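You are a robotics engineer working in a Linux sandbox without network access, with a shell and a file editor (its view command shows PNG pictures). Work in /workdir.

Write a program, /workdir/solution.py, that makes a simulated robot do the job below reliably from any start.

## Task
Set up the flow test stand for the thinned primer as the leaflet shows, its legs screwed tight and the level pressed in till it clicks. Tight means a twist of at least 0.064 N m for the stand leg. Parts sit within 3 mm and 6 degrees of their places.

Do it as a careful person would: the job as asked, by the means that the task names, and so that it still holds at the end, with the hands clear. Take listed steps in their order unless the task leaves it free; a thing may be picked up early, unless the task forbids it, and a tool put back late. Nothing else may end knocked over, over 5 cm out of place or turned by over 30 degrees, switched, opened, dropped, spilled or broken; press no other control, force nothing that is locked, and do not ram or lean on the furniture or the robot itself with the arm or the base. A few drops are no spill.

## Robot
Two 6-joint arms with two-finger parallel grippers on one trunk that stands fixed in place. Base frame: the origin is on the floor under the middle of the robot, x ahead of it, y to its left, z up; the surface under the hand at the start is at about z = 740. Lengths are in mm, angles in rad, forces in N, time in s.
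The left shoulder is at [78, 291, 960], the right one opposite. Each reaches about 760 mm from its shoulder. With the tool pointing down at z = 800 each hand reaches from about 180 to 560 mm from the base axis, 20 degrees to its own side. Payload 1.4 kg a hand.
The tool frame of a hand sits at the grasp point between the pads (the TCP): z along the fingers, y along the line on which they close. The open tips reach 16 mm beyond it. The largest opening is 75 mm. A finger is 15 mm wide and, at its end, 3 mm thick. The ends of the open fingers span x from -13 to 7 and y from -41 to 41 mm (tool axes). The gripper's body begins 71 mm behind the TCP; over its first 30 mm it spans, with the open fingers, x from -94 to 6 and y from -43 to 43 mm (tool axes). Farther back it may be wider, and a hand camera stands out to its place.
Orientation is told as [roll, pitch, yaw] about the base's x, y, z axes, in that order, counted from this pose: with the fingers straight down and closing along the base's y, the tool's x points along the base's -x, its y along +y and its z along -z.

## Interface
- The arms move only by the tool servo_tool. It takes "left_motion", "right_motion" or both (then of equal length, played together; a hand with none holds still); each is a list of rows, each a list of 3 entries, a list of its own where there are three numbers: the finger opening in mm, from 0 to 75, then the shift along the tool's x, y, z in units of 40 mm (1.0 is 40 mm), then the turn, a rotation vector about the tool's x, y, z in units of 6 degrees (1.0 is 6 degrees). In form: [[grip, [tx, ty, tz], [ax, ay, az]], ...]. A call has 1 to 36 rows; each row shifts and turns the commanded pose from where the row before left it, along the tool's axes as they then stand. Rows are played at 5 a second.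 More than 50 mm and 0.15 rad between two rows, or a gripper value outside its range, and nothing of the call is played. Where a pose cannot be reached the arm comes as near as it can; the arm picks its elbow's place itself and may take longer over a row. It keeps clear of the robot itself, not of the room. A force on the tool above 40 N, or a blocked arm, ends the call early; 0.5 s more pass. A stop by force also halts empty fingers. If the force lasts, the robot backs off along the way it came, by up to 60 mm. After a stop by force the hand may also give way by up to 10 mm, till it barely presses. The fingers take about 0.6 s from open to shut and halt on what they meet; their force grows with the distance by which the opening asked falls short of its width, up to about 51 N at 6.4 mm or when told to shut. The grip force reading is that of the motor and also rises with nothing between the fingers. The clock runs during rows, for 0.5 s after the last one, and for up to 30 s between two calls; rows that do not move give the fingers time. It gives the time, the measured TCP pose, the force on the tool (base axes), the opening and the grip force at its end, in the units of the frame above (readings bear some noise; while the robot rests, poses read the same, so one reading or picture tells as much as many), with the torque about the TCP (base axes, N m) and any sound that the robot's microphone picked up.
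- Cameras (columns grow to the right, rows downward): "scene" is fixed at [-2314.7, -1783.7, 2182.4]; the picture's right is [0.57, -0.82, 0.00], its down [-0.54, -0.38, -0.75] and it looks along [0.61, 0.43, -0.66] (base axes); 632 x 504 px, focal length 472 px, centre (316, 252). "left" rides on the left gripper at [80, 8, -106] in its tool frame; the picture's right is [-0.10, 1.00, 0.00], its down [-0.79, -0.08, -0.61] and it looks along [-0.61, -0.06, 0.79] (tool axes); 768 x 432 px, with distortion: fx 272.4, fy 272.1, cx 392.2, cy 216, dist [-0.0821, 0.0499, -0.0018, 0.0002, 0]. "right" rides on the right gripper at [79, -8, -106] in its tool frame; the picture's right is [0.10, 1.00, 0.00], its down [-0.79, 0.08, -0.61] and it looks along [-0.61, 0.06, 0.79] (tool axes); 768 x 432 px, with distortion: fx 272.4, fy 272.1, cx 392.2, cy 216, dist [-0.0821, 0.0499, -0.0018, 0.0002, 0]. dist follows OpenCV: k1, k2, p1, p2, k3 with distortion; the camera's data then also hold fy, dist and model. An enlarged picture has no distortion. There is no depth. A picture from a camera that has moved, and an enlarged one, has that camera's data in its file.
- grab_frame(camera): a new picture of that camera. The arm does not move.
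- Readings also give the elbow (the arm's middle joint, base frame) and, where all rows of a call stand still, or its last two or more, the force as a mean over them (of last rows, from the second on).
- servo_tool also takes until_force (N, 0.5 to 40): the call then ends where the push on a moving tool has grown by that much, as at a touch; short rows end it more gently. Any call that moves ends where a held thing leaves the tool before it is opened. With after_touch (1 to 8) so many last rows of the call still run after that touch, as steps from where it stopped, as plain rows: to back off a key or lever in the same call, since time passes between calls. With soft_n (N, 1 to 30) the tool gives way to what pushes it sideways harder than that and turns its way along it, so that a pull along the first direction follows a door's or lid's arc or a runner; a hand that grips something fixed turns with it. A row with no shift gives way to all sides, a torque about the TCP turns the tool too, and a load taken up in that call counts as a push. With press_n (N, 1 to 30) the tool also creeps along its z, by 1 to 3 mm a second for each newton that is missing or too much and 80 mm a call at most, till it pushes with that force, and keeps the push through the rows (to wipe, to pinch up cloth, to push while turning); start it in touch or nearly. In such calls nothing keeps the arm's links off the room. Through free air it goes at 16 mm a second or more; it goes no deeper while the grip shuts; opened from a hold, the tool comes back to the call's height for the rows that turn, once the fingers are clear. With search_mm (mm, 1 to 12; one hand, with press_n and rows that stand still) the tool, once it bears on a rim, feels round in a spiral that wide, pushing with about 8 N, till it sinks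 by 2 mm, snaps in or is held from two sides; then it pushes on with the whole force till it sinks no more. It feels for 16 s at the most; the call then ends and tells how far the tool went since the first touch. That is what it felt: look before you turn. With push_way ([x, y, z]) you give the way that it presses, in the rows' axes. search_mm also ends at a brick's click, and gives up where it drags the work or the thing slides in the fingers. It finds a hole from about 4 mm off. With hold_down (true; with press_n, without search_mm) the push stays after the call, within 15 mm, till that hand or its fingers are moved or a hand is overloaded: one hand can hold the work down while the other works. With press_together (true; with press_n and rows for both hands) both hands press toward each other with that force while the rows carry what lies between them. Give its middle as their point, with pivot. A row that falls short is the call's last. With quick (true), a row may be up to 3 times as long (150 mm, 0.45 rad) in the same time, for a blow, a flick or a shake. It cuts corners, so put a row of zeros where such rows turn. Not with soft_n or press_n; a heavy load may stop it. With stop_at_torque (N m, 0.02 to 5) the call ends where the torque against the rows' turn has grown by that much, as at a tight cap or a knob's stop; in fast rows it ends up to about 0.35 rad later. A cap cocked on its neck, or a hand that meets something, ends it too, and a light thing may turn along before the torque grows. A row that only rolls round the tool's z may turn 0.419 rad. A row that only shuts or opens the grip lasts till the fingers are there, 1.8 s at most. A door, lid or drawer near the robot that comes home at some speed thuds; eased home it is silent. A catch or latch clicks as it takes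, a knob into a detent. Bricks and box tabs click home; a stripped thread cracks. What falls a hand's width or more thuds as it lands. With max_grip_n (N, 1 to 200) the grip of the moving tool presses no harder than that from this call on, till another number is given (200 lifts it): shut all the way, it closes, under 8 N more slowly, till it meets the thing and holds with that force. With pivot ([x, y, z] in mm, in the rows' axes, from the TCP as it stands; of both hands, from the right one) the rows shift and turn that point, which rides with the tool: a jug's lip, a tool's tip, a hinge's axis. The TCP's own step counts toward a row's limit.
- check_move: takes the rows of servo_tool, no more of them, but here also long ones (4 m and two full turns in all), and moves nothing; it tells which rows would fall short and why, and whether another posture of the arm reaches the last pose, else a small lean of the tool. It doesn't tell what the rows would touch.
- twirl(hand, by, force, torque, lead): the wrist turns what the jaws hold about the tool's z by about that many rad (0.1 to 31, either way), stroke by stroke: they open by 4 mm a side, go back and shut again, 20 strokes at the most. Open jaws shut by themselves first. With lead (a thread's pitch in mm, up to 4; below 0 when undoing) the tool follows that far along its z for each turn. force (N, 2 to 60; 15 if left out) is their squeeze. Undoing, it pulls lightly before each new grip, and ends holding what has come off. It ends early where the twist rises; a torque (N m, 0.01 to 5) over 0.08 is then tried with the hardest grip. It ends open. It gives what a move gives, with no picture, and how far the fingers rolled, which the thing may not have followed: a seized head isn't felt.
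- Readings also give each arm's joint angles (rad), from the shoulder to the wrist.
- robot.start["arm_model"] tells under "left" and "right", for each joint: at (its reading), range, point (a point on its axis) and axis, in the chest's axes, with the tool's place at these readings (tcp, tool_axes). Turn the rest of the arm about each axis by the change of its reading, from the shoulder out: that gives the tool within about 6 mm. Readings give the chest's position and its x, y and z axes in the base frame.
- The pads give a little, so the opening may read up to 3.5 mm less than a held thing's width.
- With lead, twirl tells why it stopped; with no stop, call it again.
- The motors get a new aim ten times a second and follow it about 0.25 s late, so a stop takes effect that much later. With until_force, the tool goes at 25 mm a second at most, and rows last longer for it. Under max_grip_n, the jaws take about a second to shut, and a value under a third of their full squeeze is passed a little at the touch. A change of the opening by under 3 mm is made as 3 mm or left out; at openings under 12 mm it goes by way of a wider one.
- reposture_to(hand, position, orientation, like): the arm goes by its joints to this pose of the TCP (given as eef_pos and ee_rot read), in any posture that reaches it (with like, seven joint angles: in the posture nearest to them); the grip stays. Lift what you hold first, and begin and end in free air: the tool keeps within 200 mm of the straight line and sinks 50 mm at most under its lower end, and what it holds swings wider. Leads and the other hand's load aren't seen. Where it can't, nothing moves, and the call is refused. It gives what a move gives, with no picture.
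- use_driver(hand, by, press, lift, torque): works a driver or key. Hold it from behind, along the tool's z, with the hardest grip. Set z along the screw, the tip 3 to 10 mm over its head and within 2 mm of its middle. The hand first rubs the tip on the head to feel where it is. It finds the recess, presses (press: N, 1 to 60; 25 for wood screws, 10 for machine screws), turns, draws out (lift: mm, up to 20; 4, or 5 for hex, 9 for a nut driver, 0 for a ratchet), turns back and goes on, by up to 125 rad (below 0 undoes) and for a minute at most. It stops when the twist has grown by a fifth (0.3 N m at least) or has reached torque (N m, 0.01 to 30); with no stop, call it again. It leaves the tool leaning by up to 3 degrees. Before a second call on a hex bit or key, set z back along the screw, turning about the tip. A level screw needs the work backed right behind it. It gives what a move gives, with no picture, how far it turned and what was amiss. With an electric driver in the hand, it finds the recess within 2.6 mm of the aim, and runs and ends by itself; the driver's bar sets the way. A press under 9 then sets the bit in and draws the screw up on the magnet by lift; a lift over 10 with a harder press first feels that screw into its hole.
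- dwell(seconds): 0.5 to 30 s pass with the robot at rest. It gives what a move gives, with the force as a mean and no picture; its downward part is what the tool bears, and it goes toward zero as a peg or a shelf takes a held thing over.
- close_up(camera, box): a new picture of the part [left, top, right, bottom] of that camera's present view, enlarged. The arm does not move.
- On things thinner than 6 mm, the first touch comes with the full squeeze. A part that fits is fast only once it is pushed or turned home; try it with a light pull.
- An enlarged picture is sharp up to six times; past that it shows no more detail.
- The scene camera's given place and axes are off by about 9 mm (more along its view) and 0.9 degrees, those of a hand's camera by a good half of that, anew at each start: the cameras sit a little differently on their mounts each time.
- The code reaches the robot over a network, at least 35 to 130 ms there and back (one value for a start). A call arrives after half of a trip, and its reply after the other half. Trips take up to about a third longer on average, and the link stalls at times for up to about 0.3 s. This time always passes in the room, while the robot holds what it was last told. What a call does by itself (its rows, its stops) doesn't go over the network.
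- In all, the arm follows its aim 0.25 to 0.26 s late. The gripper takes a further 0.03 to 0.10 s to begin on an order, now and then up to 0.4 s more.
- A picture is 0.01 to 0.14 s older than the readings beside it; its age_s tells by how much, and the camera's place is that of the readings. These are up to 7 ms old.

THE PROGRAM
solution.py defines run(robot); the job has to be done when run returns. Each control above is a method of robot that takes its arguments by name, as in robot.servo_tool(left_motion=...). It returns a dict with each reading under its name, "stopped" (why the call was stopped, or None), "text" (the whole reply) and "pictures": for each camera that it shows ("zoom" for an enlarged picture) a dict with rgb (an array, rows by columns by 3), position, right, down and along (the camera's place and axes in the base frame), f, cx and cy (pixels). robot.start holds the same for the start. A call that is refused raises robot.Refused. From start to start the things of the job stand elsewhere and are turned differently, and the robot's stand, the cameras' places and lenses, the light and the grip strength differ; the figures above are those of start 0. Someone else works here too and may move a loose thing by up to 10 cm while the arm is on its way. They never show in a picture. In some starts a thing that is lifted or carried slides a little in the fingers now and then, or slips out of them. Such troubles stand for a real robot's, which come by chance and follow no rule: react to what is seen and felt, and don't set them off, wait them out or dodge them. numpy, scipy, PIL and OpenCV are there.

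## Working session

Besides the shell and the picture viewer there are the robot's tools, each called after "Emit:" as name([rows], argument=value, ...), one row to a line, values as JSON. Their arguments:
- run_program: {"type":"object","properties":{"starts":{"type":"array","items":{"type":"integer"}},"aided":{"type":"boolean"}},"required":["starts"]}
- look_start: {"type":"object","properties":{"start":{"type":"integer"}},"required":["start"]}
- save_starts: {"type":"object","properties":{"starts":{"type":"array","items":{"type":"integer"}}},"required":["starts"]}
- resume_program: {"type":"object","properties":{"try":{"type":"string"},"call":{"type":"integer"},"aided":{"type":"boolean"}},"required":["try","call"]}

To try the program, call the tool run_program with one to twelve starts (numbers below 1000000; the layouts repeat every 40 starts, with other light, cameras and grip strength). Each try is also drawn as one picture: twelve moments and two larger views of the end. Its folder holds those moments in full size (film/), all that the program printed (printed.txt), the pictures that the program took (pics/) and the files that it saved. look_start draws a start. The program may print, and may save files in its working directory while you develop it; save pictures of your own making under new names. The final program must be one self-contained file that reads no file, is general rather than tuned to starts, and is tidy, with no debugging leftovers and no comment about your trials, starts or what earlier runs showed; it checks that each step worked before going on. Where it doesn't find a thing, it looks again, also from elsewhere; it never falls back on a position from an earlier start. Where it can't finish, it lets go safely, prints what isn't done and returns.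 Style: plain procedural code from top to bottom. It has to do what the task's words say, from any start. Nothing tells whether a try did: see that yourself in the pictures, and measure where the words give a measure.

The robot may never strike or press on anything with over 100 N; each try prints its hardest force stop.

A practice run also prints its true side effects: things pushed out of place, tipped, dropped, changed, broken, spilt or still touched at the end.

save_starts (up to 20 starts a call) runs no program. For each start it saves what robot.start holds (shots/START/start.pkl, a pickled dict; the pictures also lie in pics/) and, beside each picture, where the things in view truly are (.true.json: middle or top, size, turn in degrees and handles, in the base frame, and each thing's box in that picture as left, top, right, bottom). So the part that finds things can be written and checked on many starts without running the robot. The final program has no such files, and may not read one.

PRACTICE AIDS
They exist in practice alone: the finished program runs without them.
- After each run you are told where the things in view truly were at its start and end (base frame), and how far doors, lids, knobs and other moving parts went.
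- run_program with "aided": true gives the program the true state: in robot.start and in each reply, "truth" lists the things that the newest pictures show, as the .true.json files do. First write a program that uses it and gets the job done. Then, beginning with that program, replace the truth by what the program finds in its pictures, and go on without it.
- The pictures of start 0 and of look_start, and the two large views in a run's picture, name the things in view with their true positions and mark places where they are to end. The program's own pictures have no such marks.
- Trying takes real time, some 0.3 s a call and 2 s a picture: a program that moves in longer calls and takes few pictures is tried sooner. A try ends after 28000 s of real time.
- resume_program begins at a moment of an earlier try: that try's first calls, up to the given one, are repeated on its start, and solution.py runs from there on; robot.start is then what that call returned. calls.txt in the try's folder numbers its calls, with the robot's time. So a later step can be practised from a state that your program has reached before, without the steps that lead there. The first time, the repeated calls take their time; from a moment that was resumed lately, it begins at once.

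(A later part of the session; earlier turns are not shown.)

```bash
cd /workdir; ls; wc -l src/*.py; cat src/55_planning.py
```

```text
arm0.pkl
arm1.pkl
armfit0.py
armfit1.py
att.py
ba.pkl
ba0.py
ba1.py
ba2.pkl
ba2.py
base.py
build.py
cal0.py
chk.py
cr.py
cr2.py
ed.py
edge.py
far.py
far2.py
fing.py
fing2.py
flip.py
fview.py
g1.py
g2.py
gal.py
gal2.py
geo.pkl
geo.py
geo2.py
geo3.py
hull.py
kin.py
lf.py
lfs.py
lg
lib.py
lib0.py
ls2.py
ls3.py
ls_.py
lt.py
m1.py
m2.py
mont.py
obs.pkl
off.py
ov.py
pics
pl.py
pn.py
prof.py
prof2.py
r39.py
r39b.py
r39c.py
r39d.py
rect.py
rect2.py
rf.py
runs
sheet.py
shots
showlog.py
solids.py
solution.py
solution_v67.py
sp.py
src
src_v41
src_v62
src_v63
src_v67
start0
stiff.py
stiff2.py
t_a.py
t_b.py
t_chk.py
t_common.py
t_creep.py
t_dall.py
t_dleg.py
t_drop.py
t_far.py
t_far2.py
t_first.py
t_grip.py
t_land.py
t_leg.py
t_leg2.py
t_par.py
t_press.py
t_quit.py
t_ring.py
t_round.py
t_scr.py
t_seek.py
t_survey.py
t_watch.py
tk.py
tmp_a.py
top.py
tr.sh
unw.py
v
why.py
wl.sh
  240 src/10_geometry.py
   77 src/20_drawings.py
  170 src/30_arms.py
  155 src/40_driving.py
  188 src/50_seeing.py
  276 src/55_planning.py
   54 src/58_parts.py
  222 src/60_finding.py
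  333 src/70_handling.py
  162 src/72_looking.py
  207 src/80_job.py
 2084 total


# ---------------------------------------------------------------- keeping clear of things

TIP_SKIN = skin(FINGER[:3], 4.5)
ROOT_SKIN = skin(FINGER[3:], 8)
BODY_SKINS = [skin(PALM[:1], 10), skin(PALM[1:], 18), skin(CAMERA, 14)]
ARM_BONES = [(1, np.array([[264.0, 0, 0]]), 55), (2, np.linspace((60, 0, 50), (200, 0, 60), 4), 50),
             (3, np.array([[0.0, 0, 0], [74, 0, 0], [74, 0, 50]]), 52)]


def obstacles(hand, *but):
    """What a hand has to keep clear of. A part that has not been found may stand anywhere on the bench."""
    unknown = [block(*BENCH_TOP, 0, 2 * kind(name)["middle"][2] - 12) for name in LOOSE[1:] if name not in THINGS]
    robot = forearm(other(hand)) + [dict(solids=CHEST, T=STATE["base"])]
    return scenery(*but) + robot + [dict(solids=unknown, T=np.eye(4))]


def elbow_room(hand, q, gap, things, enough):
    """How far the fingertips, and the rest of the hand and arm, keep from the things at each set of joint angles."""
    frames = true_links(hand, q)
    T = frames[6]
    fingers = [T @ np.diag([1, side, 1, 1]) @ shift(0, gap / 2, 0) for side in (1, -1)]
    tips = [clearance(F, TIP_SKIN, things, enough[0]) for F in fingers]
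    body = ([clearance(F, ROOT_SKIN, things, enough[1]) for F in fingers]
            + [clearance(T, points, things, enough[1] + 1) - 1 for points in BODY_SKINS]
            + [clearance(frames[link], points, things, enough[1] + r) - r for link, points, r in ARM_BONES])
    return np.min(tips, 0), np.min(body, 0)


def leeway(hand, q, things):
    """How far the arm and what it holds keep from the things at each set of joint angles, and where the tool is."""
    arm = ARMS[hand]
    T = true_links(hand, q)[6]
    least = np.minimum(*elbow_room(hand, q, arm["gap"], things, (30, 30)))
    if arm["holds"]:
        name, grasp = arm["holds"]
        least = np.minimum(least, clearance(T @ grasp, THINGS[name]["skin"], things, 30))
    return least, T[:, :3, 3]


def travel(hand, goal, speed=36.0):
    """Takes the tool to a pose by a way that keeps clear of everything."""
    arm = ARMS[hand]
    STATE["errand"] = [(hand, goal)]
    things = obstacles(hand, *(arm["holds"] or ())[:1])
    start, end = arm["q"], true_joints(hand, goal)[0]
    (first, last), (here, there) = leeway(hand, np.array([start, end]), things)

    def narrowest(a, b):
        """The least leeway on a stretch, not counting the closeness that its ends bring with them."""
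        key = a.tobytes() + b.tobytes()
        if key not in known:
            least, places = leeway(hand, np.linspace(a, b, 3 + int(np.abs(a - b).max() / 0.04)), things)
            excused = np.minimum(first + 0.15 * norm(places - here, axis=1), last + 0.15 * norm(places - there, axis=1))
            known[key] = np.where(least < excused - 2, least, 30).min()
        return known[key]

    def stations(T):
        inward = carry(STATE["base"], SHOULDERS[hand])[0] - T[:3, 3]
        inward = inward * [1, 1, 0] / norm(inward[:2])
        poses = [T] + [shift(*(up * Z + back * inward)) @ T @ shift(0, 0, -out)
                       for up in (0, 50, 110, 180, 260) for back, out in ((0, 0), (0, 50), (70, 0), (150, 0))][1:]
        q, room = true_joints(hand, np.array(poses))
        return q[1:][room[1:] > 0.03]

    known, home = {}, true_joints(hand, rest_pose(hand))[0]
    ways = [[start, a, b, end] for a in [start, *stations(tool(hand))] for b in [end, *stations(goal)]]
    ways += [[a, b, home, c, d] for a, b, c, d in ways]
    ways.sort(key=lambda way: norm(np.diff(way, axis=0) * [2, 2, 1.5, 1, 1, 0.5], axis=1).sum())
    for margin, pace in ((26, speed), (14, speed / 2), (5, speed / 3), (1, speed / 4)):
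        for way in ways:
            stretches = [(a, b) for a, b in zip(way, way[1:]) if a is not b]
            if all(narrowest(a, b) > margin for a, b in stretches[:1] + stretches[:0:-1]):
                return follow(hand, [b for a, b in stretches], pace)
    raise Trouble(f"the {hand} arm finds no free way")


def park(*hands):
    """Takes the hands out of each other's way, to where they overlook the bench."""
    for hand in hands:
        if norm(WEIGHTS * step_between(tool(hand), rest_pose(hand))) > 25:
            travel(hand, rest_pose(hand))


def rest_pose(hand):
    side = 1 if hand == "left" else -1
    return STATE["base"] @ hand_pose(280, side * 270, 1030, 0.1, 0.0)


# ---------------------------------------------------------------- choosing grips

PAD = hull([(x, y, z) for x, z in ((5.5, 14.5), (-3.5, 14.5), (-27, -11), (5.5, -11)) for y in (-50, 50)])
HEADINGS = spin(2, np.radians(np.arange(0, 360, 15)))


def grips(zones, ways=(0,), headings=HEADINGS[:1]):
    """Tool frames in a part's frame, by the finger gap, with how well each holds.

    A zone is a line along the part's axis, midway between the fingers: its place in the part's frame,
    its lower and upper end, the heading of the hand, and the width between the fingers.
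    The ways are the tilts of the part (degrees) for which the hand comes from above.
    """
    found = {}
    for (x, y, low, high, heading, width), way in product(zones, np.radians(ways)):
        zone = shift(x, y, (low + high) / 2) @ spin(2, heading) @ spin(1, -way)
        half = (high - low) / 2
        lines = carry(spin(1, way), [(side, 0, z) for side in (-2, 2) for z in np.arange(0.25 - half, half, 0.5)])
        top = abs(np.cos(way)) * half
        depths = (6.5, 10, 17, 27) if top > 13 else (6.5, 10, 17) if top > 1 else (4.5, 8, 14)
        for pitch, depth in product(np.radians(np.arange(-30, 71, 10)), depths):
            G = hand_pose(0, 0, 0, pitch, 0)
            tries = shift(np.arange(-22.0, 23), 0, top - depth - carry(G, PAD["corners"])[:, 2].min()) @ G
            inside = distance(PAD, carry(inv(tries), lines).reshape(-1, 3)).reshape(len(tries), 2, -1)
            touch = np.clip(-inside, 0, 1.5).sum(2).min(1) / 3
            deep = carry(inv(tries), (0, 0, top - 3))[:, 0, 2] < -4
            i = np.argmax(np.convolve(np.minimum(touch, max(14, depth - 3)) - 9 * deep, [1, 2, 3, 2, 1], "same"))
            if touch[i] > 3:
                hold = np.interp(touch[i], (0, 12, 17, 24), (0, 2, 2, 2.6))
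                found.setdefault(width, []).extend((H @ zone @ tries[i], hold) for H in headings)
    return {width: tuple(np.array(column) for column in zip(*rows)) for width, rows in found.items()}


def rolled_grips(part):
    """The usual grips with the hand tipped sideways, to get past things that stand close by."""
    rolls = spin(0, np.array([-0.2, -0.1, 0.1, 0.2]))[:, None, None]
    turns = turns_of(part)[::2, None]
    return {width: ((turns @ G @ rolls).reshape(-1, 4, 4), np.tile(hold, 4 * len(turns)))
            for width, (G, hold) in part["grips"].items()}


def far_grips(part):
    """The usual grips with the hand a little flatter and drawn back to its very tips, for the longest reach."""
    turns = (turns_of(part)[:, None] @ spin(2, np.radians([-5, 0, 5]))).reshape(-1, 1, 1, 4, 4)
    flatter = FINGERTIP @ spin(1, np.array([[0.04], [0.08], [0.12]])) @ inv(FINGERTIP)
    found = {}
    for width, (G, hold) in part["grips"].items():
        T, holds = part["T"] @ turns @ G @ flatter, np.tile(hold, len(turns) * len(flatter))
        T, backs = T.reshape(-1, 4, 4), width * np.linspace(0, 0.24, 5)
        drawn = np.concatenate([shift(*back * np.cross(Z, T[:, :3, 1]).T) @ T for back in backs])
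        found[width] = inv(part["T"]) @ drawn, (holds - 0.25 * backs[:, None]).ravel()
    return found


def low_grips(part):
    """Pinches across the level's head with the hand far forward and rolled, so that its camera clears the bench."""
    pitch, heading, roll, ahead, up = (grid.ravel() for grid in np.meshgrid(
        np.radians(np.arange(45, 66, 2.5)), np.radians(np.arange(-50, 51, 5)), np.radians(np.arange(-65, 66, 5)),
        (7.0, 10.0), np.arange(0, 17, 2.0)))
    T = hand_pose(*carry(part["T"], (0, 0, 14.5))[0], pitch, heading) @ spin(2, roll) @ shift(0, 0, -ahead)
    return {22: (inv(part["T"]) @ backed(T, up[:, None]), 8 - up - 0.8 * ahead - 16 * T[:, 2, 1] ** 2)}


def backed(T, height):
    """Tool frames drawn back upward, the way that the open fingers come to a part."""
    way = Z - T[..., 2:3, 1] * T[..., :3, 1]
    way = height * way / (norm(way, axis=-1, keepdims=True) + 1e-9)
    return shift(*np.moveaxis(way, -1, 0)) @ T


def rate(hand, T, gap, things, heights=(0, 14, 32, 55), slack=0.0):
    """How well the hand can stand at each pose and come to it from above; -99 where it cannot."""
    layout, T = T.shape[:-2], T.reshape(-1, 4, 4)
    good = np.flatnonzero((T[:, 2, 2] < 0.2) & (np.abs(T[:, 2, 1]) < 0.55 + 0.3 * slack))
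    worst = np.ones((3, len(T)))
    for height in heights:
        room = true_joints(hand, backed(T[good], height))[1]
        worst[0, good] = np.minimum(worst[0, good], room / 0.3)
        good = good[room > 0.06 - 0.02 * slack]
    for height in heights:
        if len(good):
            tips, body = elbow_room(hand, true_joints(hand, backed(T[good], height))[0], gap, things, (3.5, 15))
            shares = [(tips + slack) / (3.5 + slack), (body + slack) / (15 + slack)]
            worst[1:, good] = np.minimum(worst[1:, good], shares)
            good = good[(tips + slack > 0.8) & (body + slack > 3)]
    q, eye = true_joints(hand, T[good])[0], carry(T[good], (80, 0, -106))[:, 0]
    merit = np.full(len(T), -99.0)
    merit[good] = (np.sqrt(worst[:, good]).sum(0) * 1.5 - 0.8 * (tilt(T[good]) - 2.75) ** 2
                   - 2 * T[good, 2, 1] ** 2 - q ** 2 @ [0.3, 0, 0, 0, 0.2, 0.05] - 0.05 * np.maximum(35 - eye[:, 2], 0))
    for _, pose in filter(lambda errand: errand[0] == hand, STATE["shunned"]):
        unlike = np.sum((T - pose)[:, :2, 3] ** 2, 1) / 70 ** 2 + np.sum((T - pose)[:, :3, :3] ** 2, (1, 2)) / 0.4
        merit -= 1.2 * np.exp(-unlike)
    return merit.reshape(layout)


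def turns_of(part):
    """The turns that leave a part as it is."""
    return HEADINGS if part["round"] else np.eye(4)[None]


def chances(name, T, spare=8, slack=0.0, choice=None):
    """For each hand and grip in turn: how well it takes or leaves the part at this pose, and the tool in its frame."""
    part, merits, tools = THINGS[name], [], []
    for hand, (width, (G, hold)) in product(HANDS, (choice or part["grips"]).items()):
        G = G[None] if choice else turns_of(part)[:, None] @ G
        things = obstacles(hand, name)
        merit = rate(hand, T @ G, width + spare, things + [dict(part, T=T)], slack=slack)
        good = merit > -50
        merit[good] = np.minimum(merit[good], rate(hand, T @ G[good], width, things, (0,), slack))
        merit += hold / 2
        merits.append(merit.max(0))
        tools += [dict(hand=hand, width=width, grip=G[turn, i]) for i, turn in enumerate(merit.argmax(0))]
    return np.concatenate(merits) + STATE["whim"] * DICE.normal(size=len(tools)) / 3, tools


def any_grip(name):
    """The best way to get hold of a part that is hard to get at."""
    part = THINGS[name]
    odd = low_grips if name == "level" else rolled_grips
    for spare, slack, choice in ((8, 0, None), (5, 1, None), (7, 1, odd), (8, 1, far_grips),
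                                 (5, 2.5, None), (5, 2.5, odd), (5, 2.5, far_grips)):
        merits, tools = chances(name, part["T"], spare, slack, choice and choice(part))
        if merits.max() > -20:
            return dict(tools[merits.argmax()], slanted=choice is low_grips)
    raise Impasse(f"no hand can get at the {name}")


def resting(part, x, y, heading, lean, floor=0.0):
    """A part's frame where it rests with its middle over a point, leaning toward the heading."""
    T = spin(2, heading) @ spin(1, lean) @ shift(*-part["middle"])
    return shift(x, y, floor - carry(T, part["skin"])[..., 2].min(-1)) @ T


def stop_tilts(part):
    """The tilts at which a part may be set down on its way; a flat one that lies right way up is kept so."""
    return np.radians(part["stops"] if part["round"] or tilt(part["T"]) > 0.7 else [0])


def free_spots(name):
    """Places on the bench with room for a part and the hand, the handiest first."""
    x, y = np.meshgrid(np.arange(-190, 250, 20.0), np.arange(-370, 380, 20.0))
    spots, size = shift(x.ravel(), y.ravel(), 4), THINGS[name]["size"]
    room = clearance(spots, np.array([[0, 0, 0], [0, 0, 20.0]]), scenery(name, "room"), size + 60)
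    spots = spots[:, :3, 3]
    away = norm((spots - carry(STATE["base"], (340, 0, 740))) * [1.4, 1, 0], axis=1)
    merit = room - 0.2 * away + 10 * STATE["whim"] * DICE.normal(size=len(spots))
    merit[(room < 12 + (20 if name.startswith("leg") else size)) | (away > 520)] = -np.inf
    for _ in range(5):
        spot = spots[merit.argmax()]
        merit[norm(spots - spot, axis=1) < 110] -= 1000
        yield spot[:2]


def free_poses(name, spot, lean, floor=0.0):
    """The poses with that tilt in which a part has room over a spot."""
    part = THINGS[name]
    headings = np.radians(np.arange(0, 360, 30) if lean or not part["round"] else [0])
    poses = resting(part, *spot, headings, lean, floor)
    return poses[clearance(poses, part["skin"], scenery(name, "room"), 15) > 12]


def next_move(name, goals):
    """The first move of the best way to bring a part to one of the goals, with up to two stops in between."""
    part = THINGS[name]
    first, tools = chances(name, part["T"])
    ends = np.array([chances(name, goal)[0] - 0.2 * (goal - goals[0])[2, 3] for goal in goals])
    last = ends.max(0)
    if (first + last).max() > 0:
        best = (first + last).argmax()
        return dict(tools[best], goal=goals[ends[:, best].argmax()], final=True)
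    if min(first.max(), last.max()) < -20:
        return None
    stops, merits = [part["T"]], [np.full(len(first), -99.0)]
    for spot in free_spots(name):
        stops += [T for lean in stop_tilts(part) for T in free_poses(name, spot, lean)]
        merits += [chances(name, T)[0] for T in stops[len(merits):]]
        M = np.array(merits)
        there, onward = (M + first).max(1), (M + last).max(1)
        between = np.array([(M + row).max(1) for row in M])
        ways = np.minimum(there, np.maximum(onward, np.minimum(between, onward).max(1) - 4))
        if ways.max() > 6:
            break
    if ways.max() < -4:
        return None
    best = np.argmax(ways + 0.1 * (there + np.maximum(onward, 0)))
    return dict(tools[(M[best] + first).argmax()], goal=stops[best], final=False)
```

```bash
cd /workdir; cat r39c.py r39d.py; cat build.py; cat tr.sh; diff -r src src_v67
```

```text
from off import *
import resource
load_cp('068_start39/cp_30.pkl')
for h in HANDS: set_q(h,rest_pose(h))
def desc(T):
    h = np.arctan2(-T[0, 1], T[1, 1]); M = spin(2, -h) @ T
    return "p%d h%d" % (np.degrees(np.arctan2(M[0, 2], -M[2, 2])), np.degrees(h))
part=THINGS['sieve']; T0=part['T']
for dx in (-15,-8,0,4,8,12,16):
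    part['T']=shift(dx,0,0)@T0; t=time.time()
    try:
        m=any_grip('sieve'); T=part['T']@m['grip']; q,room=true_joints(m['hand'],T)
        print(dx,m['hand'],desc(T),'tip',(T@FINGERTIP)[:3,3]-part['T'][:3,3]*[1,1,0],'room %.3f'%room,elbow_room(m['hand'],q[None],66,obstacles(m['hand']),(10,15)),'%.0fs'%(time.time()-t),resource.getrusage(0).ru_maxrss//1024)
    except Trouble as e: print(dx,e,'%.0fs'%(time.time()-t))
from off import *
import resource
load_cp('068_start39/cp_30.pkl')
for h in HANDS: set_q(h,rest_pose(h))
for name in ('stopwatch','beaker','cup','level','leg 1','ring'):
    part=THINGS[name]; t=time.time(); m,tl=chances(name,part['T'],8,1,far_grips(part)); print(name,len(tl),m.max(),'%.0fs'%(time.time()-t),resource.getrusage(0).ru_maxrss//1024,flush=True)
import glob,sys
# build.py [main file]  -> solution.py ; lib.py holds the library alone
lib=''.join(open(f).read() for f in sorted(glob.glob('/workdir/src/[1-8]*.py')))
open('/workdir/lib.py','w').write(lib)
extra=''.join(open(f).read() for f in sys.argv[1:])
open('/workdir/solution.py','w').write(lib+extra)
#!/bin/bash
# troubles of all tries of a run
for d in $(ls -d /workdir/runs/$1* | sort -V); do echo "## $(basename $d)"; grep -E "TROUBLE|SOUND${2:+|$2}" $d/log.txt | sed 's/^ *//' | cut -c1-${W:-150}; done
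diff -r src/55_planning.py src_v67/55_planning.py
132,144d131
< def far_grips(part):
<     """The usual grips with the hand a little flatter and drawn back to its very tips, for the longest reach."""
<     turns = (turns_of(part)[:, None] @ spin(2, np.radians([-5, 0, 5]))).reshape(-1, 1, 1, 4, 4)
<     flatter = FINGERTIP @ spin(1, np.array([[0.04], [0.08], [0.12]])) @ inv(FINGERTIP)
<     found = {}
<     for width, (G, hold) in part["grips"].items():
<         T, holds = part["T"] @ turns @ G @ flatter, np.tile(hold, len(turns) * len(flatter))
<         T, backs = T.reshape(-1, 4, 4), width * np.linspace(0, 0.24, 5)
<         drawn = np.concatenate([shift(*back * np.cross(Z, T[:, :3, 1]).T) @ T for back in backs])
<         found[width] = inv(part["T"]) @ drawn, (holds - 0.25 * backs[:, None]).ravel()
<     return found
< 
< 
210,212c197,198
<     for spare, slack, choice in ((8, 0, None), (5, 1, None), (7, 1, odd), (8, 1, far_grips),
<                                  (5, 2.5, None), (5, 2.5, odd), (5, 2.5, far_grips)):
<         merits, tools = chances(name, part["T"], spare, slack, choice and choice(part))
---
>     for spare, slack, slanted in ((8, 0, False), (5, 1, False), (7, 1, True), (5, 2.5, False), (5, 2.5, True)):
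>         merits, tools = chances(name, part["T"], spare, slack, odd(part) if slanted else None)
214c200
<             return dict(tools[merits.argmax()], slanted=choice is low_grips)
---
>             return dict(tools[merits.argmax()], slanted=slanted)
diff -r src/70_handling.py src_v67/70_handling.py
129c129
<     force, latitude = (10, 17) if move.get("slanted") else (part["force"], 3.5)
---
>     force, latitude = (10, 17) if move.get("slanted") and name == "level" else (part["force"], 3.5)
```

```bash
cd /workdir; cat src/58_parts.py src/70_handling.py
```

```text
# ---------------------------------------------------------------- the loose parts

# Colours as hue, width of hue, least and most saturation, and most brightness.
SHINY, GREY, BLACK = (0, 181, 0, 1, 1), (0, 181, 0, 0.33, 1), (0, 181, 0, 0.5, 0.17)
RED, YELLOW, LIME = (3, 17, 0.5, 1, 1), (45, 20, 0.42, 1, 1), (70, 18, 0.4, 1, 1)
BRASS, BLUE, BROWN = (37, 19, 0.42, 1, 1), (212, 25, 0.3, 1, 1), (25, 20, 0.3, 1, 1)


def drawing(solids, colour, marks=(), is_round=True, streaks=(), **more):
    """A part with its colour, and with marks of other colours: each a colour and points on its surface."""
    points = skin(solids, 7)
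    middle = Z * points[:, 2].max() / 2
    return dict(more, solids=solids, skin=points, middle=middle, size=norm(points - middle, axis=1).max(),
                colour=colour, marks=marks, round=is_round, streaks=streaks)


def patch(x, y, z, r):
    return np.array([(x + r * np.cos(a), y + r * np.sin(a), z) for a in np.arange(12) * np.pi / 6])


ANY_WAY = (0, 90, 180, 270)
SIDEWAYS = (np.pi / 2, -np.pi / 2)
WATCH_SIDES = ([(x, 0, 3, 14.5, way, 44) for x in (-17, 0, 17) for way in (0, np.pi)]
               + [(0, y, 3, 14.5, way, 60) for y in (-9, 0, 9) for way in SIDEWAYS])

# Each part: the squeeze that it needs, the tilts (degrees) at which it rests, and those at which it may be set down.
# The search for it begins at its hints, and ends in the hollows that may hide it; only a fit in the pictures counts.
PARTS = {
    "leaflet": drawing(LEAFLET, GREY, is_round=False, rests=[0], hints=[(240.0, 0, 130)]),
    "ring": drawing(RING, BLACK, [(BRASS, patch(*SOCKET, 10.8, 7.5))], False, force=200, rests=[0], stops=[0],
                    hints=[(*RING_REST, 24.0)],
                    grips=grips([(46, 0, 0, 8, way, 44) for way in SIDEWAYS], headings=HEADINGS)),
    "leg": drawing(LEG, SHINY, streaks=[turned([(r, 3), (r, 108)]) for r in (1.7, 5)], force=200,
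                   rests=[0, 9, 89], stops=[0, 89], hints=[(*peg, 68.0) for peg in LEG_PEGS],
                   grips=grips([(0, 0, 81, 110, 0, 18)], ANY_WAY)),
    "sieve": drawing(SIEVE, RED, force=15, rests=[0, 12, 53, 90, 180], stops=[0, 53, 90],
                     grips=grips([(0, 0, 12, 28, 0, 58)], ANY_WAY)),
    "stopwatch": drawing(WATCH, YELLOW, [(RED, patch(-14, 10, 18.1, 2.5))], False, force=25,
                         rests=[0], stops=[0, 90, 270], grips=grips(WATCH_SIDES, (0, 180))),
    "cup": drawing(CUP, GREY, force=30, rests=[0, 48, 82, 180], stops=[0, 82, 48],
                   grips=grips([(0, 0, 50, 66, 0, 58)], ANY_WAY)),
    "beaker": drawing(BEAKER, GREY, force=15, rests=[0, 90, 180], stops=[0, 90],
                      grips=grips([(0, 0, 40, 60, 0, 52)] + [(25, 0, 44, 60, way, 2) for way in SIDEWAYS], ANY_WAY)),
    "level": drawing(LEVEL, BRASS, [(LIME, patch(0, 0, 21.1, 6.5))], force=25, rests=[0, 50, 90, 180], stops=[90, 110],
                     hollows=[(-70.0, -240, 17), (30.0, -240, 17), (0.0, 0, 22)],
                     grips=grips([(0, 0, 8.5, 20.5, 0, 22)], ANY_WAY)),
}
LOOSE = ["leaflet", "sieve", "stopwatch", "ring", "leg 1", "leg 2", "leg 3", "beaker", "cup", "level"]


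def kind(name):
    return PARTS[name.split()[0]]


# ---------------------------------------------------------------- looking closely

def box_around(hand, points, margin):
    """The part of a hand camera's view that shows these points."""
    own = carry(inv(tool(hand) @ ARMS[hand]["lens"]), points)
    slopes = own[:, :2] / np.maximum(own[:, 2:], 10)
    r2 = np.minimum(np.sum(slopes ** 2, 1, keepdims=True), 2)
    pixels = slopes * (1 - 0.082 * r2 + 0.05 * r2 ** 2) * 272 + (392, 216)
    low, high = (np.clip(corner, 0, FULL_VIEW[2:]) for corner in (pixels.min(0) - margin, pixels.max(0) + margin))
    half = np.array([16, 9]) * np.clip(((high - low) / (32, 18)).max(), 5, 24)
    middle = np.clip((low + high) / 2, half, FULL_VIEW[2:] - half)
    return np.r_[middle - half, middle + half]


def shape(name):
    return carry(THINGS[name]["T"], THINGS[name]["skin"])


def carry_along():
    """Moves the held parts with the hands that hold them."""
    for hand, arm in ARMS.items():
        if arm["holds"]:
            THINGS[arm["holds"][0]]["T"] = tool(hand) @ arm["holds"][1]


def look(hand, points, margin=25, wide=True):
    """Located pictures of these points and of what lies around them."""
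    carry_along()
    pics = [snap(hand, box_around(hand, points, margin))] + ([snap(hand)] if wide else [])
    locate(pics)
    carry_along()
    return pics


def refit(name, pics, prior, about=None):
    """Fits a part to the pictures and tells how well it fits."""
    THINGS[name]["T"], quality = fit_part(THINGS[name], pics, prior, scenery(name), about)
    return quality


def in_sight(name, T, hand):
    """How much of a part at this pose the hand's camera sees past the other things."""
    eye = (tool(hand) @ ARMS[hand]["lens"])[:3, 3]
    return 1 - hidden(scenery(name), eye, carry(T, THINGS[name]["skin"])).mean()


def refit_held(hand, pics):
    """Finds how a part lies between the fingers, where it may have slid down."""
    name, _ = ARMS[hand]["holds"]
    part, T = THINGS[name], tool(hand)
    axes = np.kron(np.eye(2), T[:3, :3])
    prior = axes @ spread([2.5, 1, 2.5], [0.015, 0.07, 0.015]) @ axes.T
    fits = [fit_part(dict(part, T=shift(0, 0, -slide) @ part["T"]), pics, prior, scenery(name), T[:3, 3], 16)
            for slide in (0, 6, 12, 18)]
    merits = [quality * in_sight(name, pose, hand) ** 0.5 - 0.03 * (i > 0) for i, (pose, quality) in enumerate(fits)]
    pose, quality = fits[np.argmax(merits)]
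    if quality >= 0.2:
        part["T"], ARMS[hand]["holds"] = pose, (name, inv(T) @ pose)
    return quality


def inspect(name, hand, prior, settle=True):
    """Looks closely at a part that rests near the hand."""
    pics = look(hand, shape(name))
    if refit(name, pics, prior) < 0.27:
        raise Trouble(f"the {name} is not where it should be")
    if settle:
        THINGS[name]["T"] = settled(THINGS[name], THINGS[name]["T"])
        refit(name, pics, spread([1.5, 1.5, 0.1], [0.002, 0.002, 0.02]))
    return pics


# ---------------------------------------------------------------- taking and setting down

def bearing(hand):
    """The upward force on the tool."""
    return STATE["reply"][hand + "_contact_force"][2]


def relax(hand):
    """Takes the push out of the motors."""
    play(hand, [ARMS[hand]["q"]])


def let_go(hand, gap):
    relax(hand)
    carry_along()
    ARMS[hand]["holds"] = None
    set_grip(hand, gap)


def rise(hand, height):
    """Draws the hand back upward, slowly at first, as far as the arm allows."""
    start = tool(hand)
    poses = [shift(0, 0, up) @ start if ARMS[hand]["holds"] else backed(start, up) for up in np.arange(12, height, 6)]
    poses = np.array(poses)[np.cumprod(true_joints(hand, np.array(poses))[1] > -0.01) > 0]
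    for stretch, speed in ((poses[:1], 4.0), (poses[1:], 14.0)):
        if len(stretch):
            follow(hand, line(hand, stretch[-1]), speed)


def come_down(hand, pose):
    """Lowers the open hand to a pose from above."""
    for height, within in ((28, 2.5), (12, 1.5), (0, 1.0)):
        glide(hand, backed(pose, height), within, rounds=5)
        if bearing(hand) > 6 and (tool(hand) - pose)[2, 3] > 3.5:
            raise Trouble(f"the {hand} hand meets something on its way down")
    if norm(WEIGHTS * step_between(tool(hand), pose)) > 4.5:
        raise Trouble(f"the {hand} hand does not get to its place")


def take(name, move):
    hand, part = move["hand"], THINGS[name]
    STATE["heard"] = ""
    set_grip(hand, move["width"] + 16)
    travel(hand, backed(part["T"] @ move["grip"], 55))
    inspect(name, hand, spread([4, 4, 1], [0.02, 0.02, 0.1]))
    pose = part["T"] @ move["grip"]
    gaps = np.minimum(move["width"] + np.array([16, 12, 8, 5]), 75)
    merits = np.array([rate(hand, pose, gap, obstacles(hand), slack=3.0) for gap in gaps]) + 0.02 * gaps
    if merits.max() < -20:
        raise Trouble(f"the {name} lies otherwise than it seemed")
    if merits.argmax():
        set_grip(hand, gaps[merits.argmax()])
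    come_down(hand, pose)
    # A slanted pinch on the level is gentle, and holds it however it turns between the fingers.
    force, latitude = (10, 17) if move.get("slanted") else (part["force"], 3.5)
    set_grip(hand, 0, force)
    if abs(ARMS[hand]["gap"] + 1 - move["width"]) > latitude:
        raise Trouble(f"the fingers missed the {name}")
    grasp = inv(tool(hand)) @ part["T"]
    grasp[1, 3] = inv(move["grip"])[1, 3]
    ARMS[hand]["holds"] = name, grasp
    rise(hand, 55)


def facing(hand, goal):
    """The goal, turned so that the hand gets there best with the part as it lies in the fingers."""
    name, grasp = ARMS[hand]["holds"]
    goals = goal @ turns_of(THINGS[name])
    merit = rate(hand, goals @ inv(grasp), ARMS[hand]["gap"] + 8, obstacles(hand, name), slack=2.5)
    if merit.max() < -50:
        raise Trouble(f"the {name} lies badly in the fingers")
    return goals[merit.argmax()]


def check_hold(hand, goal, exact):
    """Looks how the held part truly hangs, and tells how far above its goal."""
    name, _ = ARMS[hand]["holds"]
    carry_along()
    if in_sight(name, THINGS[name]["T"], hand) > 0.45:
        pics = look(hand, np.vstack([shape(name), carry(goal, THINGS[name]["skin"])]), 12)
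        if refit_held(hand, pics) < 0.2 and exact:
            raise Trouble(f"the {name} is not to be seen between the fingers")
    return THINGS[name]["T"][2, 3] - goal[2, 3]


def hover(hand, goal, height, within):
    """Brings the held part over its goal."""
    grasp = ARMS[hand]["holds"][1]
    glide(hand, shift(0, 0, height) @ goal @ inv(grasp), within, grasp)


def sink(hand, goal):
    """Lowers the held part till it bears on something, and tells how far above its goal that is."""
    grasp = ARMS[hand]["holds"][1]
    heights = [(tool(hand) @ grasp)[2, 3] - goal[2, 3]]
    while heights[-1] > 0 and len(heights) < 60:
        nudge(hand, shift(0, 0, max(heights[-1] - 3, -1.5)) @ goal @ inv(grasp), grasp, False)
        heights.append((tool(hand) @ grasp)[2, 3] - goal[2, 3])
        patience = 2 if heights[-1] < 1.2 else 6
        if bearing(hand) > 6 or len(heights) > patience and heights[-1] > heights[-1 - patience] - 1:
            break
    return heights[-1]


def tuck(hand, goal):
    """Dips the tipped stopwatch into its brackets clear of the walls, and tells whether it slides into the corner."""
    grasp, corner = ARMS[hand]["holds"][1], np.sign(goal[:2, 2])
    dipped = shift(*-2.5 * corner) @ goal
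    hover(hand, dipped, 9, 1.0)
    sink(hand, dipped)
    for push in range(10):
        *aside, height = (tool(hand) @ grasp - goal)[:3, 3]
        if height > 3.5 or max(aside * corner) > 3.5:
            break
        if push > 3 and min(aside * corner) > (-0.3 if push < 7 else -0.8):
            return sink(hand, shift(*aside, -2.5) @ goal) < 5
        nudge(hand, shift(*min(0.7 * push, 2) * corner) @ goal @ inv(grasp), grasp, False)
    return False


def put(hand, goal, lead):
    """Sets the held part down at its goal; lead is the height from which it has to go straight into a fit, if any."""
    name, grasp = ARMS[hand]["holds"]
    aim = goal = facing(hand, goal)
    travel(hand, shift(0, 0, lead + 25) @ goal @ inv(grasp))
    for attempt, turn in enumerate((0, -0.018, 0.018, 0, -0.035, 0.035, 0)):
        aim = aim @ spin(2, turn * (name == "ring"))
        for height, within in ((lead + 25, 8.0), (lead + 5, 2.0))[attempt % 2:]:
            hover(hand, aim, height, within)
            check_hold(hand, goal, lead > 0)
        if name == "stopwatch" and lead:
            if tuck(hand, goal):
                return
            relax(hand)
            continue
        hover(hand, aim, lead + 2, 0.8)
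        if sink(hand, aim) < 2.5 or not lead:
            return
        relax(hand)
        if check_hold(hand, goal, True) < 2.5:
            return
        # The next attempt follows the way in which the rim of the fit has pushed the part aside.
        aim = shift(*np.clip(0.6 * (THINGS[name]["T"] - goal)[:2, 3], -1, 1)) @ goal
    raise Trouble(f"the {name} does not go into its place")


def leave(hand, place=None):
    """Lets go of the held part, and sees that it stays: in its place, or else as it comes to rest."""
    name, _ = ARMS[hand]["holds"]
    part = THINGS[name]
    let_go(hand, ARMS[hand]["gap"] + 9)
    rise(hand, 55)
    part["T"] = settled(part, part["T"], 0.45) if place is None else place
    inspect(name, hand, spread(2.5, 0.06), place is None)
    if place is not None and not near(part, part["T"], place, 0.6):
        reconsider(name)


def lay_down(hand):
    """Sets the held part down where it can well be taken again: as it rests if the hand allows, or else as it hangs."""
    name, grasp = ARMS[hand]["holds"]
    part, spots = THINGS[name], list(free_spots(name))
    hanging = [tilt(tool(hand) @ grasp)]
    for leans, up in [(stop_tilts(part), 0)] + [(hanging, up) for up in (0, 3, 8, 20)]:
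        goals = [np.concatenate([free_poses(name, spot, lean, up) for spot in spots]) for lean in leans]
        goals, order = np.concatenate(goals), np.repeat(np.arange(len(leans)), [len(poses) for poses in goals])
        merit = rate(hand, goals[:, None] @ turns_of(part) @ inv(grasp), ARMS[hand]["gap"] + 8,
                     obstacles(hand, name), slack=1.0).max(1) - 0.6 * order
        best = [i for i in np.argsort(-merit)[:16] if merit[i] > -2]
        if best:
            return put(hand, goals[max(best, key=lambda i: merit[i] + max(chances(name, goals[i])[0].max(), -5))], 0)
    raise Trouble(f"there is no room to set the {name} down")


def back_out(hand):
    """Draws the open hand out of a tight place, step by step the way that gives it the most room."""
    steps = np.array([motion(np.r_[6 * np.array(way), turn]) for way in product((-1, 0, 1), repeat=3)
                      for turn in np.r_[np.zeros((1, 3)), 0.04 * np.eye(3), -0.04 * np.eye(3)]])
    things, way = obstacles(hand), [tool(hand)]
    while len(way) < 25:
        tries = way[-1] @ steps
        q, room = true_joints(hand, tries)
        least, places = leeway(hand, q, things)
        best = np.argmax(least + 3 * np.minimum(least - 2, 0) + places @ (0.6 * Z - 0.3 * way[-1][:3, 2])
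                         + 200 * np.minimum(room - 0.08, 0))
        way.append(tries[best])
        if least[best] > 28:
            break
    follow(hand, line(hand, *way[1:]), 7.0)


def free_hands():
    """Lays down what the hands hold, and draws them back."""
    for hand, arm in ARMS.items():
        with suppress(Trouble):
            if arm["holds"] and arm["gap"] > 0.8:
                rise(hand, 60)
                lay_down(hand)
        with suppress(Trouble):
            if arm["holds"] or leeway(hand, arm["q"][None], obstacles(hand))[0][0] < 25:
                let_go(hand, arm["gap"] + 9)
                back_out(hand)


# ---------------------------------------------------------------- screwing a leg tight

def twist(hand, centre):
    """The torque on the tool about the upright through a point."""
    reply = STATE["reply"]
    lever = STATE["base"][:3, :3].T @ (tool(hand)[:3, 3] - centre) / 1000
    return reply[hand + "_moment"][2] + np.cross(lever, reply[hand + "_contact_force"])[2]


def longest_stroke(name, hand):
    """The longest clockwise stroke about a leg: its merit, the hand, the tool poses, and at which to come and go."""
    G, hold = THINGS[name]["grips"][18]
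    G = G[(hold == 2) & (G[:, 2, 2] < -0.6)]
    poses = shift(*THINGS[name]["T"][:3, 3]) @ spin(2, np.radians(np.arange(180, -180, -10)))[:, None] @ G
    things = scenery() + [dict(solids=CHEST, T=STATE["base"])]
    free, entry = rate(hand, poses, 32, things, (0,)) > 2.5, rate(hand, poses, 32, things)
    strokes = [(last - first + 0.1 * entry[first:last, g].max(), first, last, g)
               for g in range(len(G))
               for first, last in np.flatnonzero(np.diff(np.r_[0, free[:, g], 0])).reshape(-1, 2)]
    length, first, last, g = max(strokes, default=(0, 0, 1, 0))
    return length + 3 * STATE["whim"] * DICE.normal(), hand, poses[first:last, g], entry[first:last, g].argmax()


def screw_tight(name):
    """Turns a leg down its stud, stroke by stroke, till the fingers keep slipping on it under a firm twist."""
    _, hand, stroke, entry = max((longest_stroke(name, hand) for hand in HANDS), key=lambda choice: choice[0])
    if len(stroke) < 4:
        raise Trouble(f"there is no room to turn the {name}")
    park(other(hand))
    set_grip(hand, 32)
    travel(hand, backed(stroke[entry], 45))
    look(hand, shape(name))
    come_down(hand, stroke[entry])
    at, turned_by, felt, firm = entry, 0, 0.0, 0.0
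    while firm < 0.16 and turned_by < 1800:
        follow(hand, line(hand, *stroke[at::-1]), 38.0)
        glide(hand, stroke[0], 3.0)
        set_grip(hand, 0, 34)
        at = 0
        if abs(ARMS[hand]["gap"] - 17) > 2:
            let_go(hand, 32)
            break
        at = min(len(stroke), 5 if felt > 0.085 else 99) - 1
        follow(hand, line(hand, *(shift(0, 0, tool(hand)[2, 3] - stroke[0][2, 3] - 1) @ stroke[:at + 1])), 38.0, False)
        felt = twist(hand, THINGS[name]["T"][:3, 3])
        turned_by, firm = turned_by + 10 * at, max(firm + min(felt - 0.06, 0.1), 0)
        let_go(hand, 32)
    follow(hand, line(hand, *stroke[np.linspace(at, entry, 20).round().astype(int)]), 38.0)
    rise(hand, 55)
    if firm < 0.16:
        raise Trouble(f"the {name} does not get tight")
    probe = dict(THINGS[name], T=shift(0, 0, -1.5) @ THINGS[name]["T"])
    T, quality = fit_part(probe, look(hand, shape(name)), spread([1, 1, 2], 0.01), scenery(name))
    if quality < 0.27 or T[2, 3] > PLATE_TOP + 1.8:
        raise Trouble(f"the {name} is not down on the plate")
```

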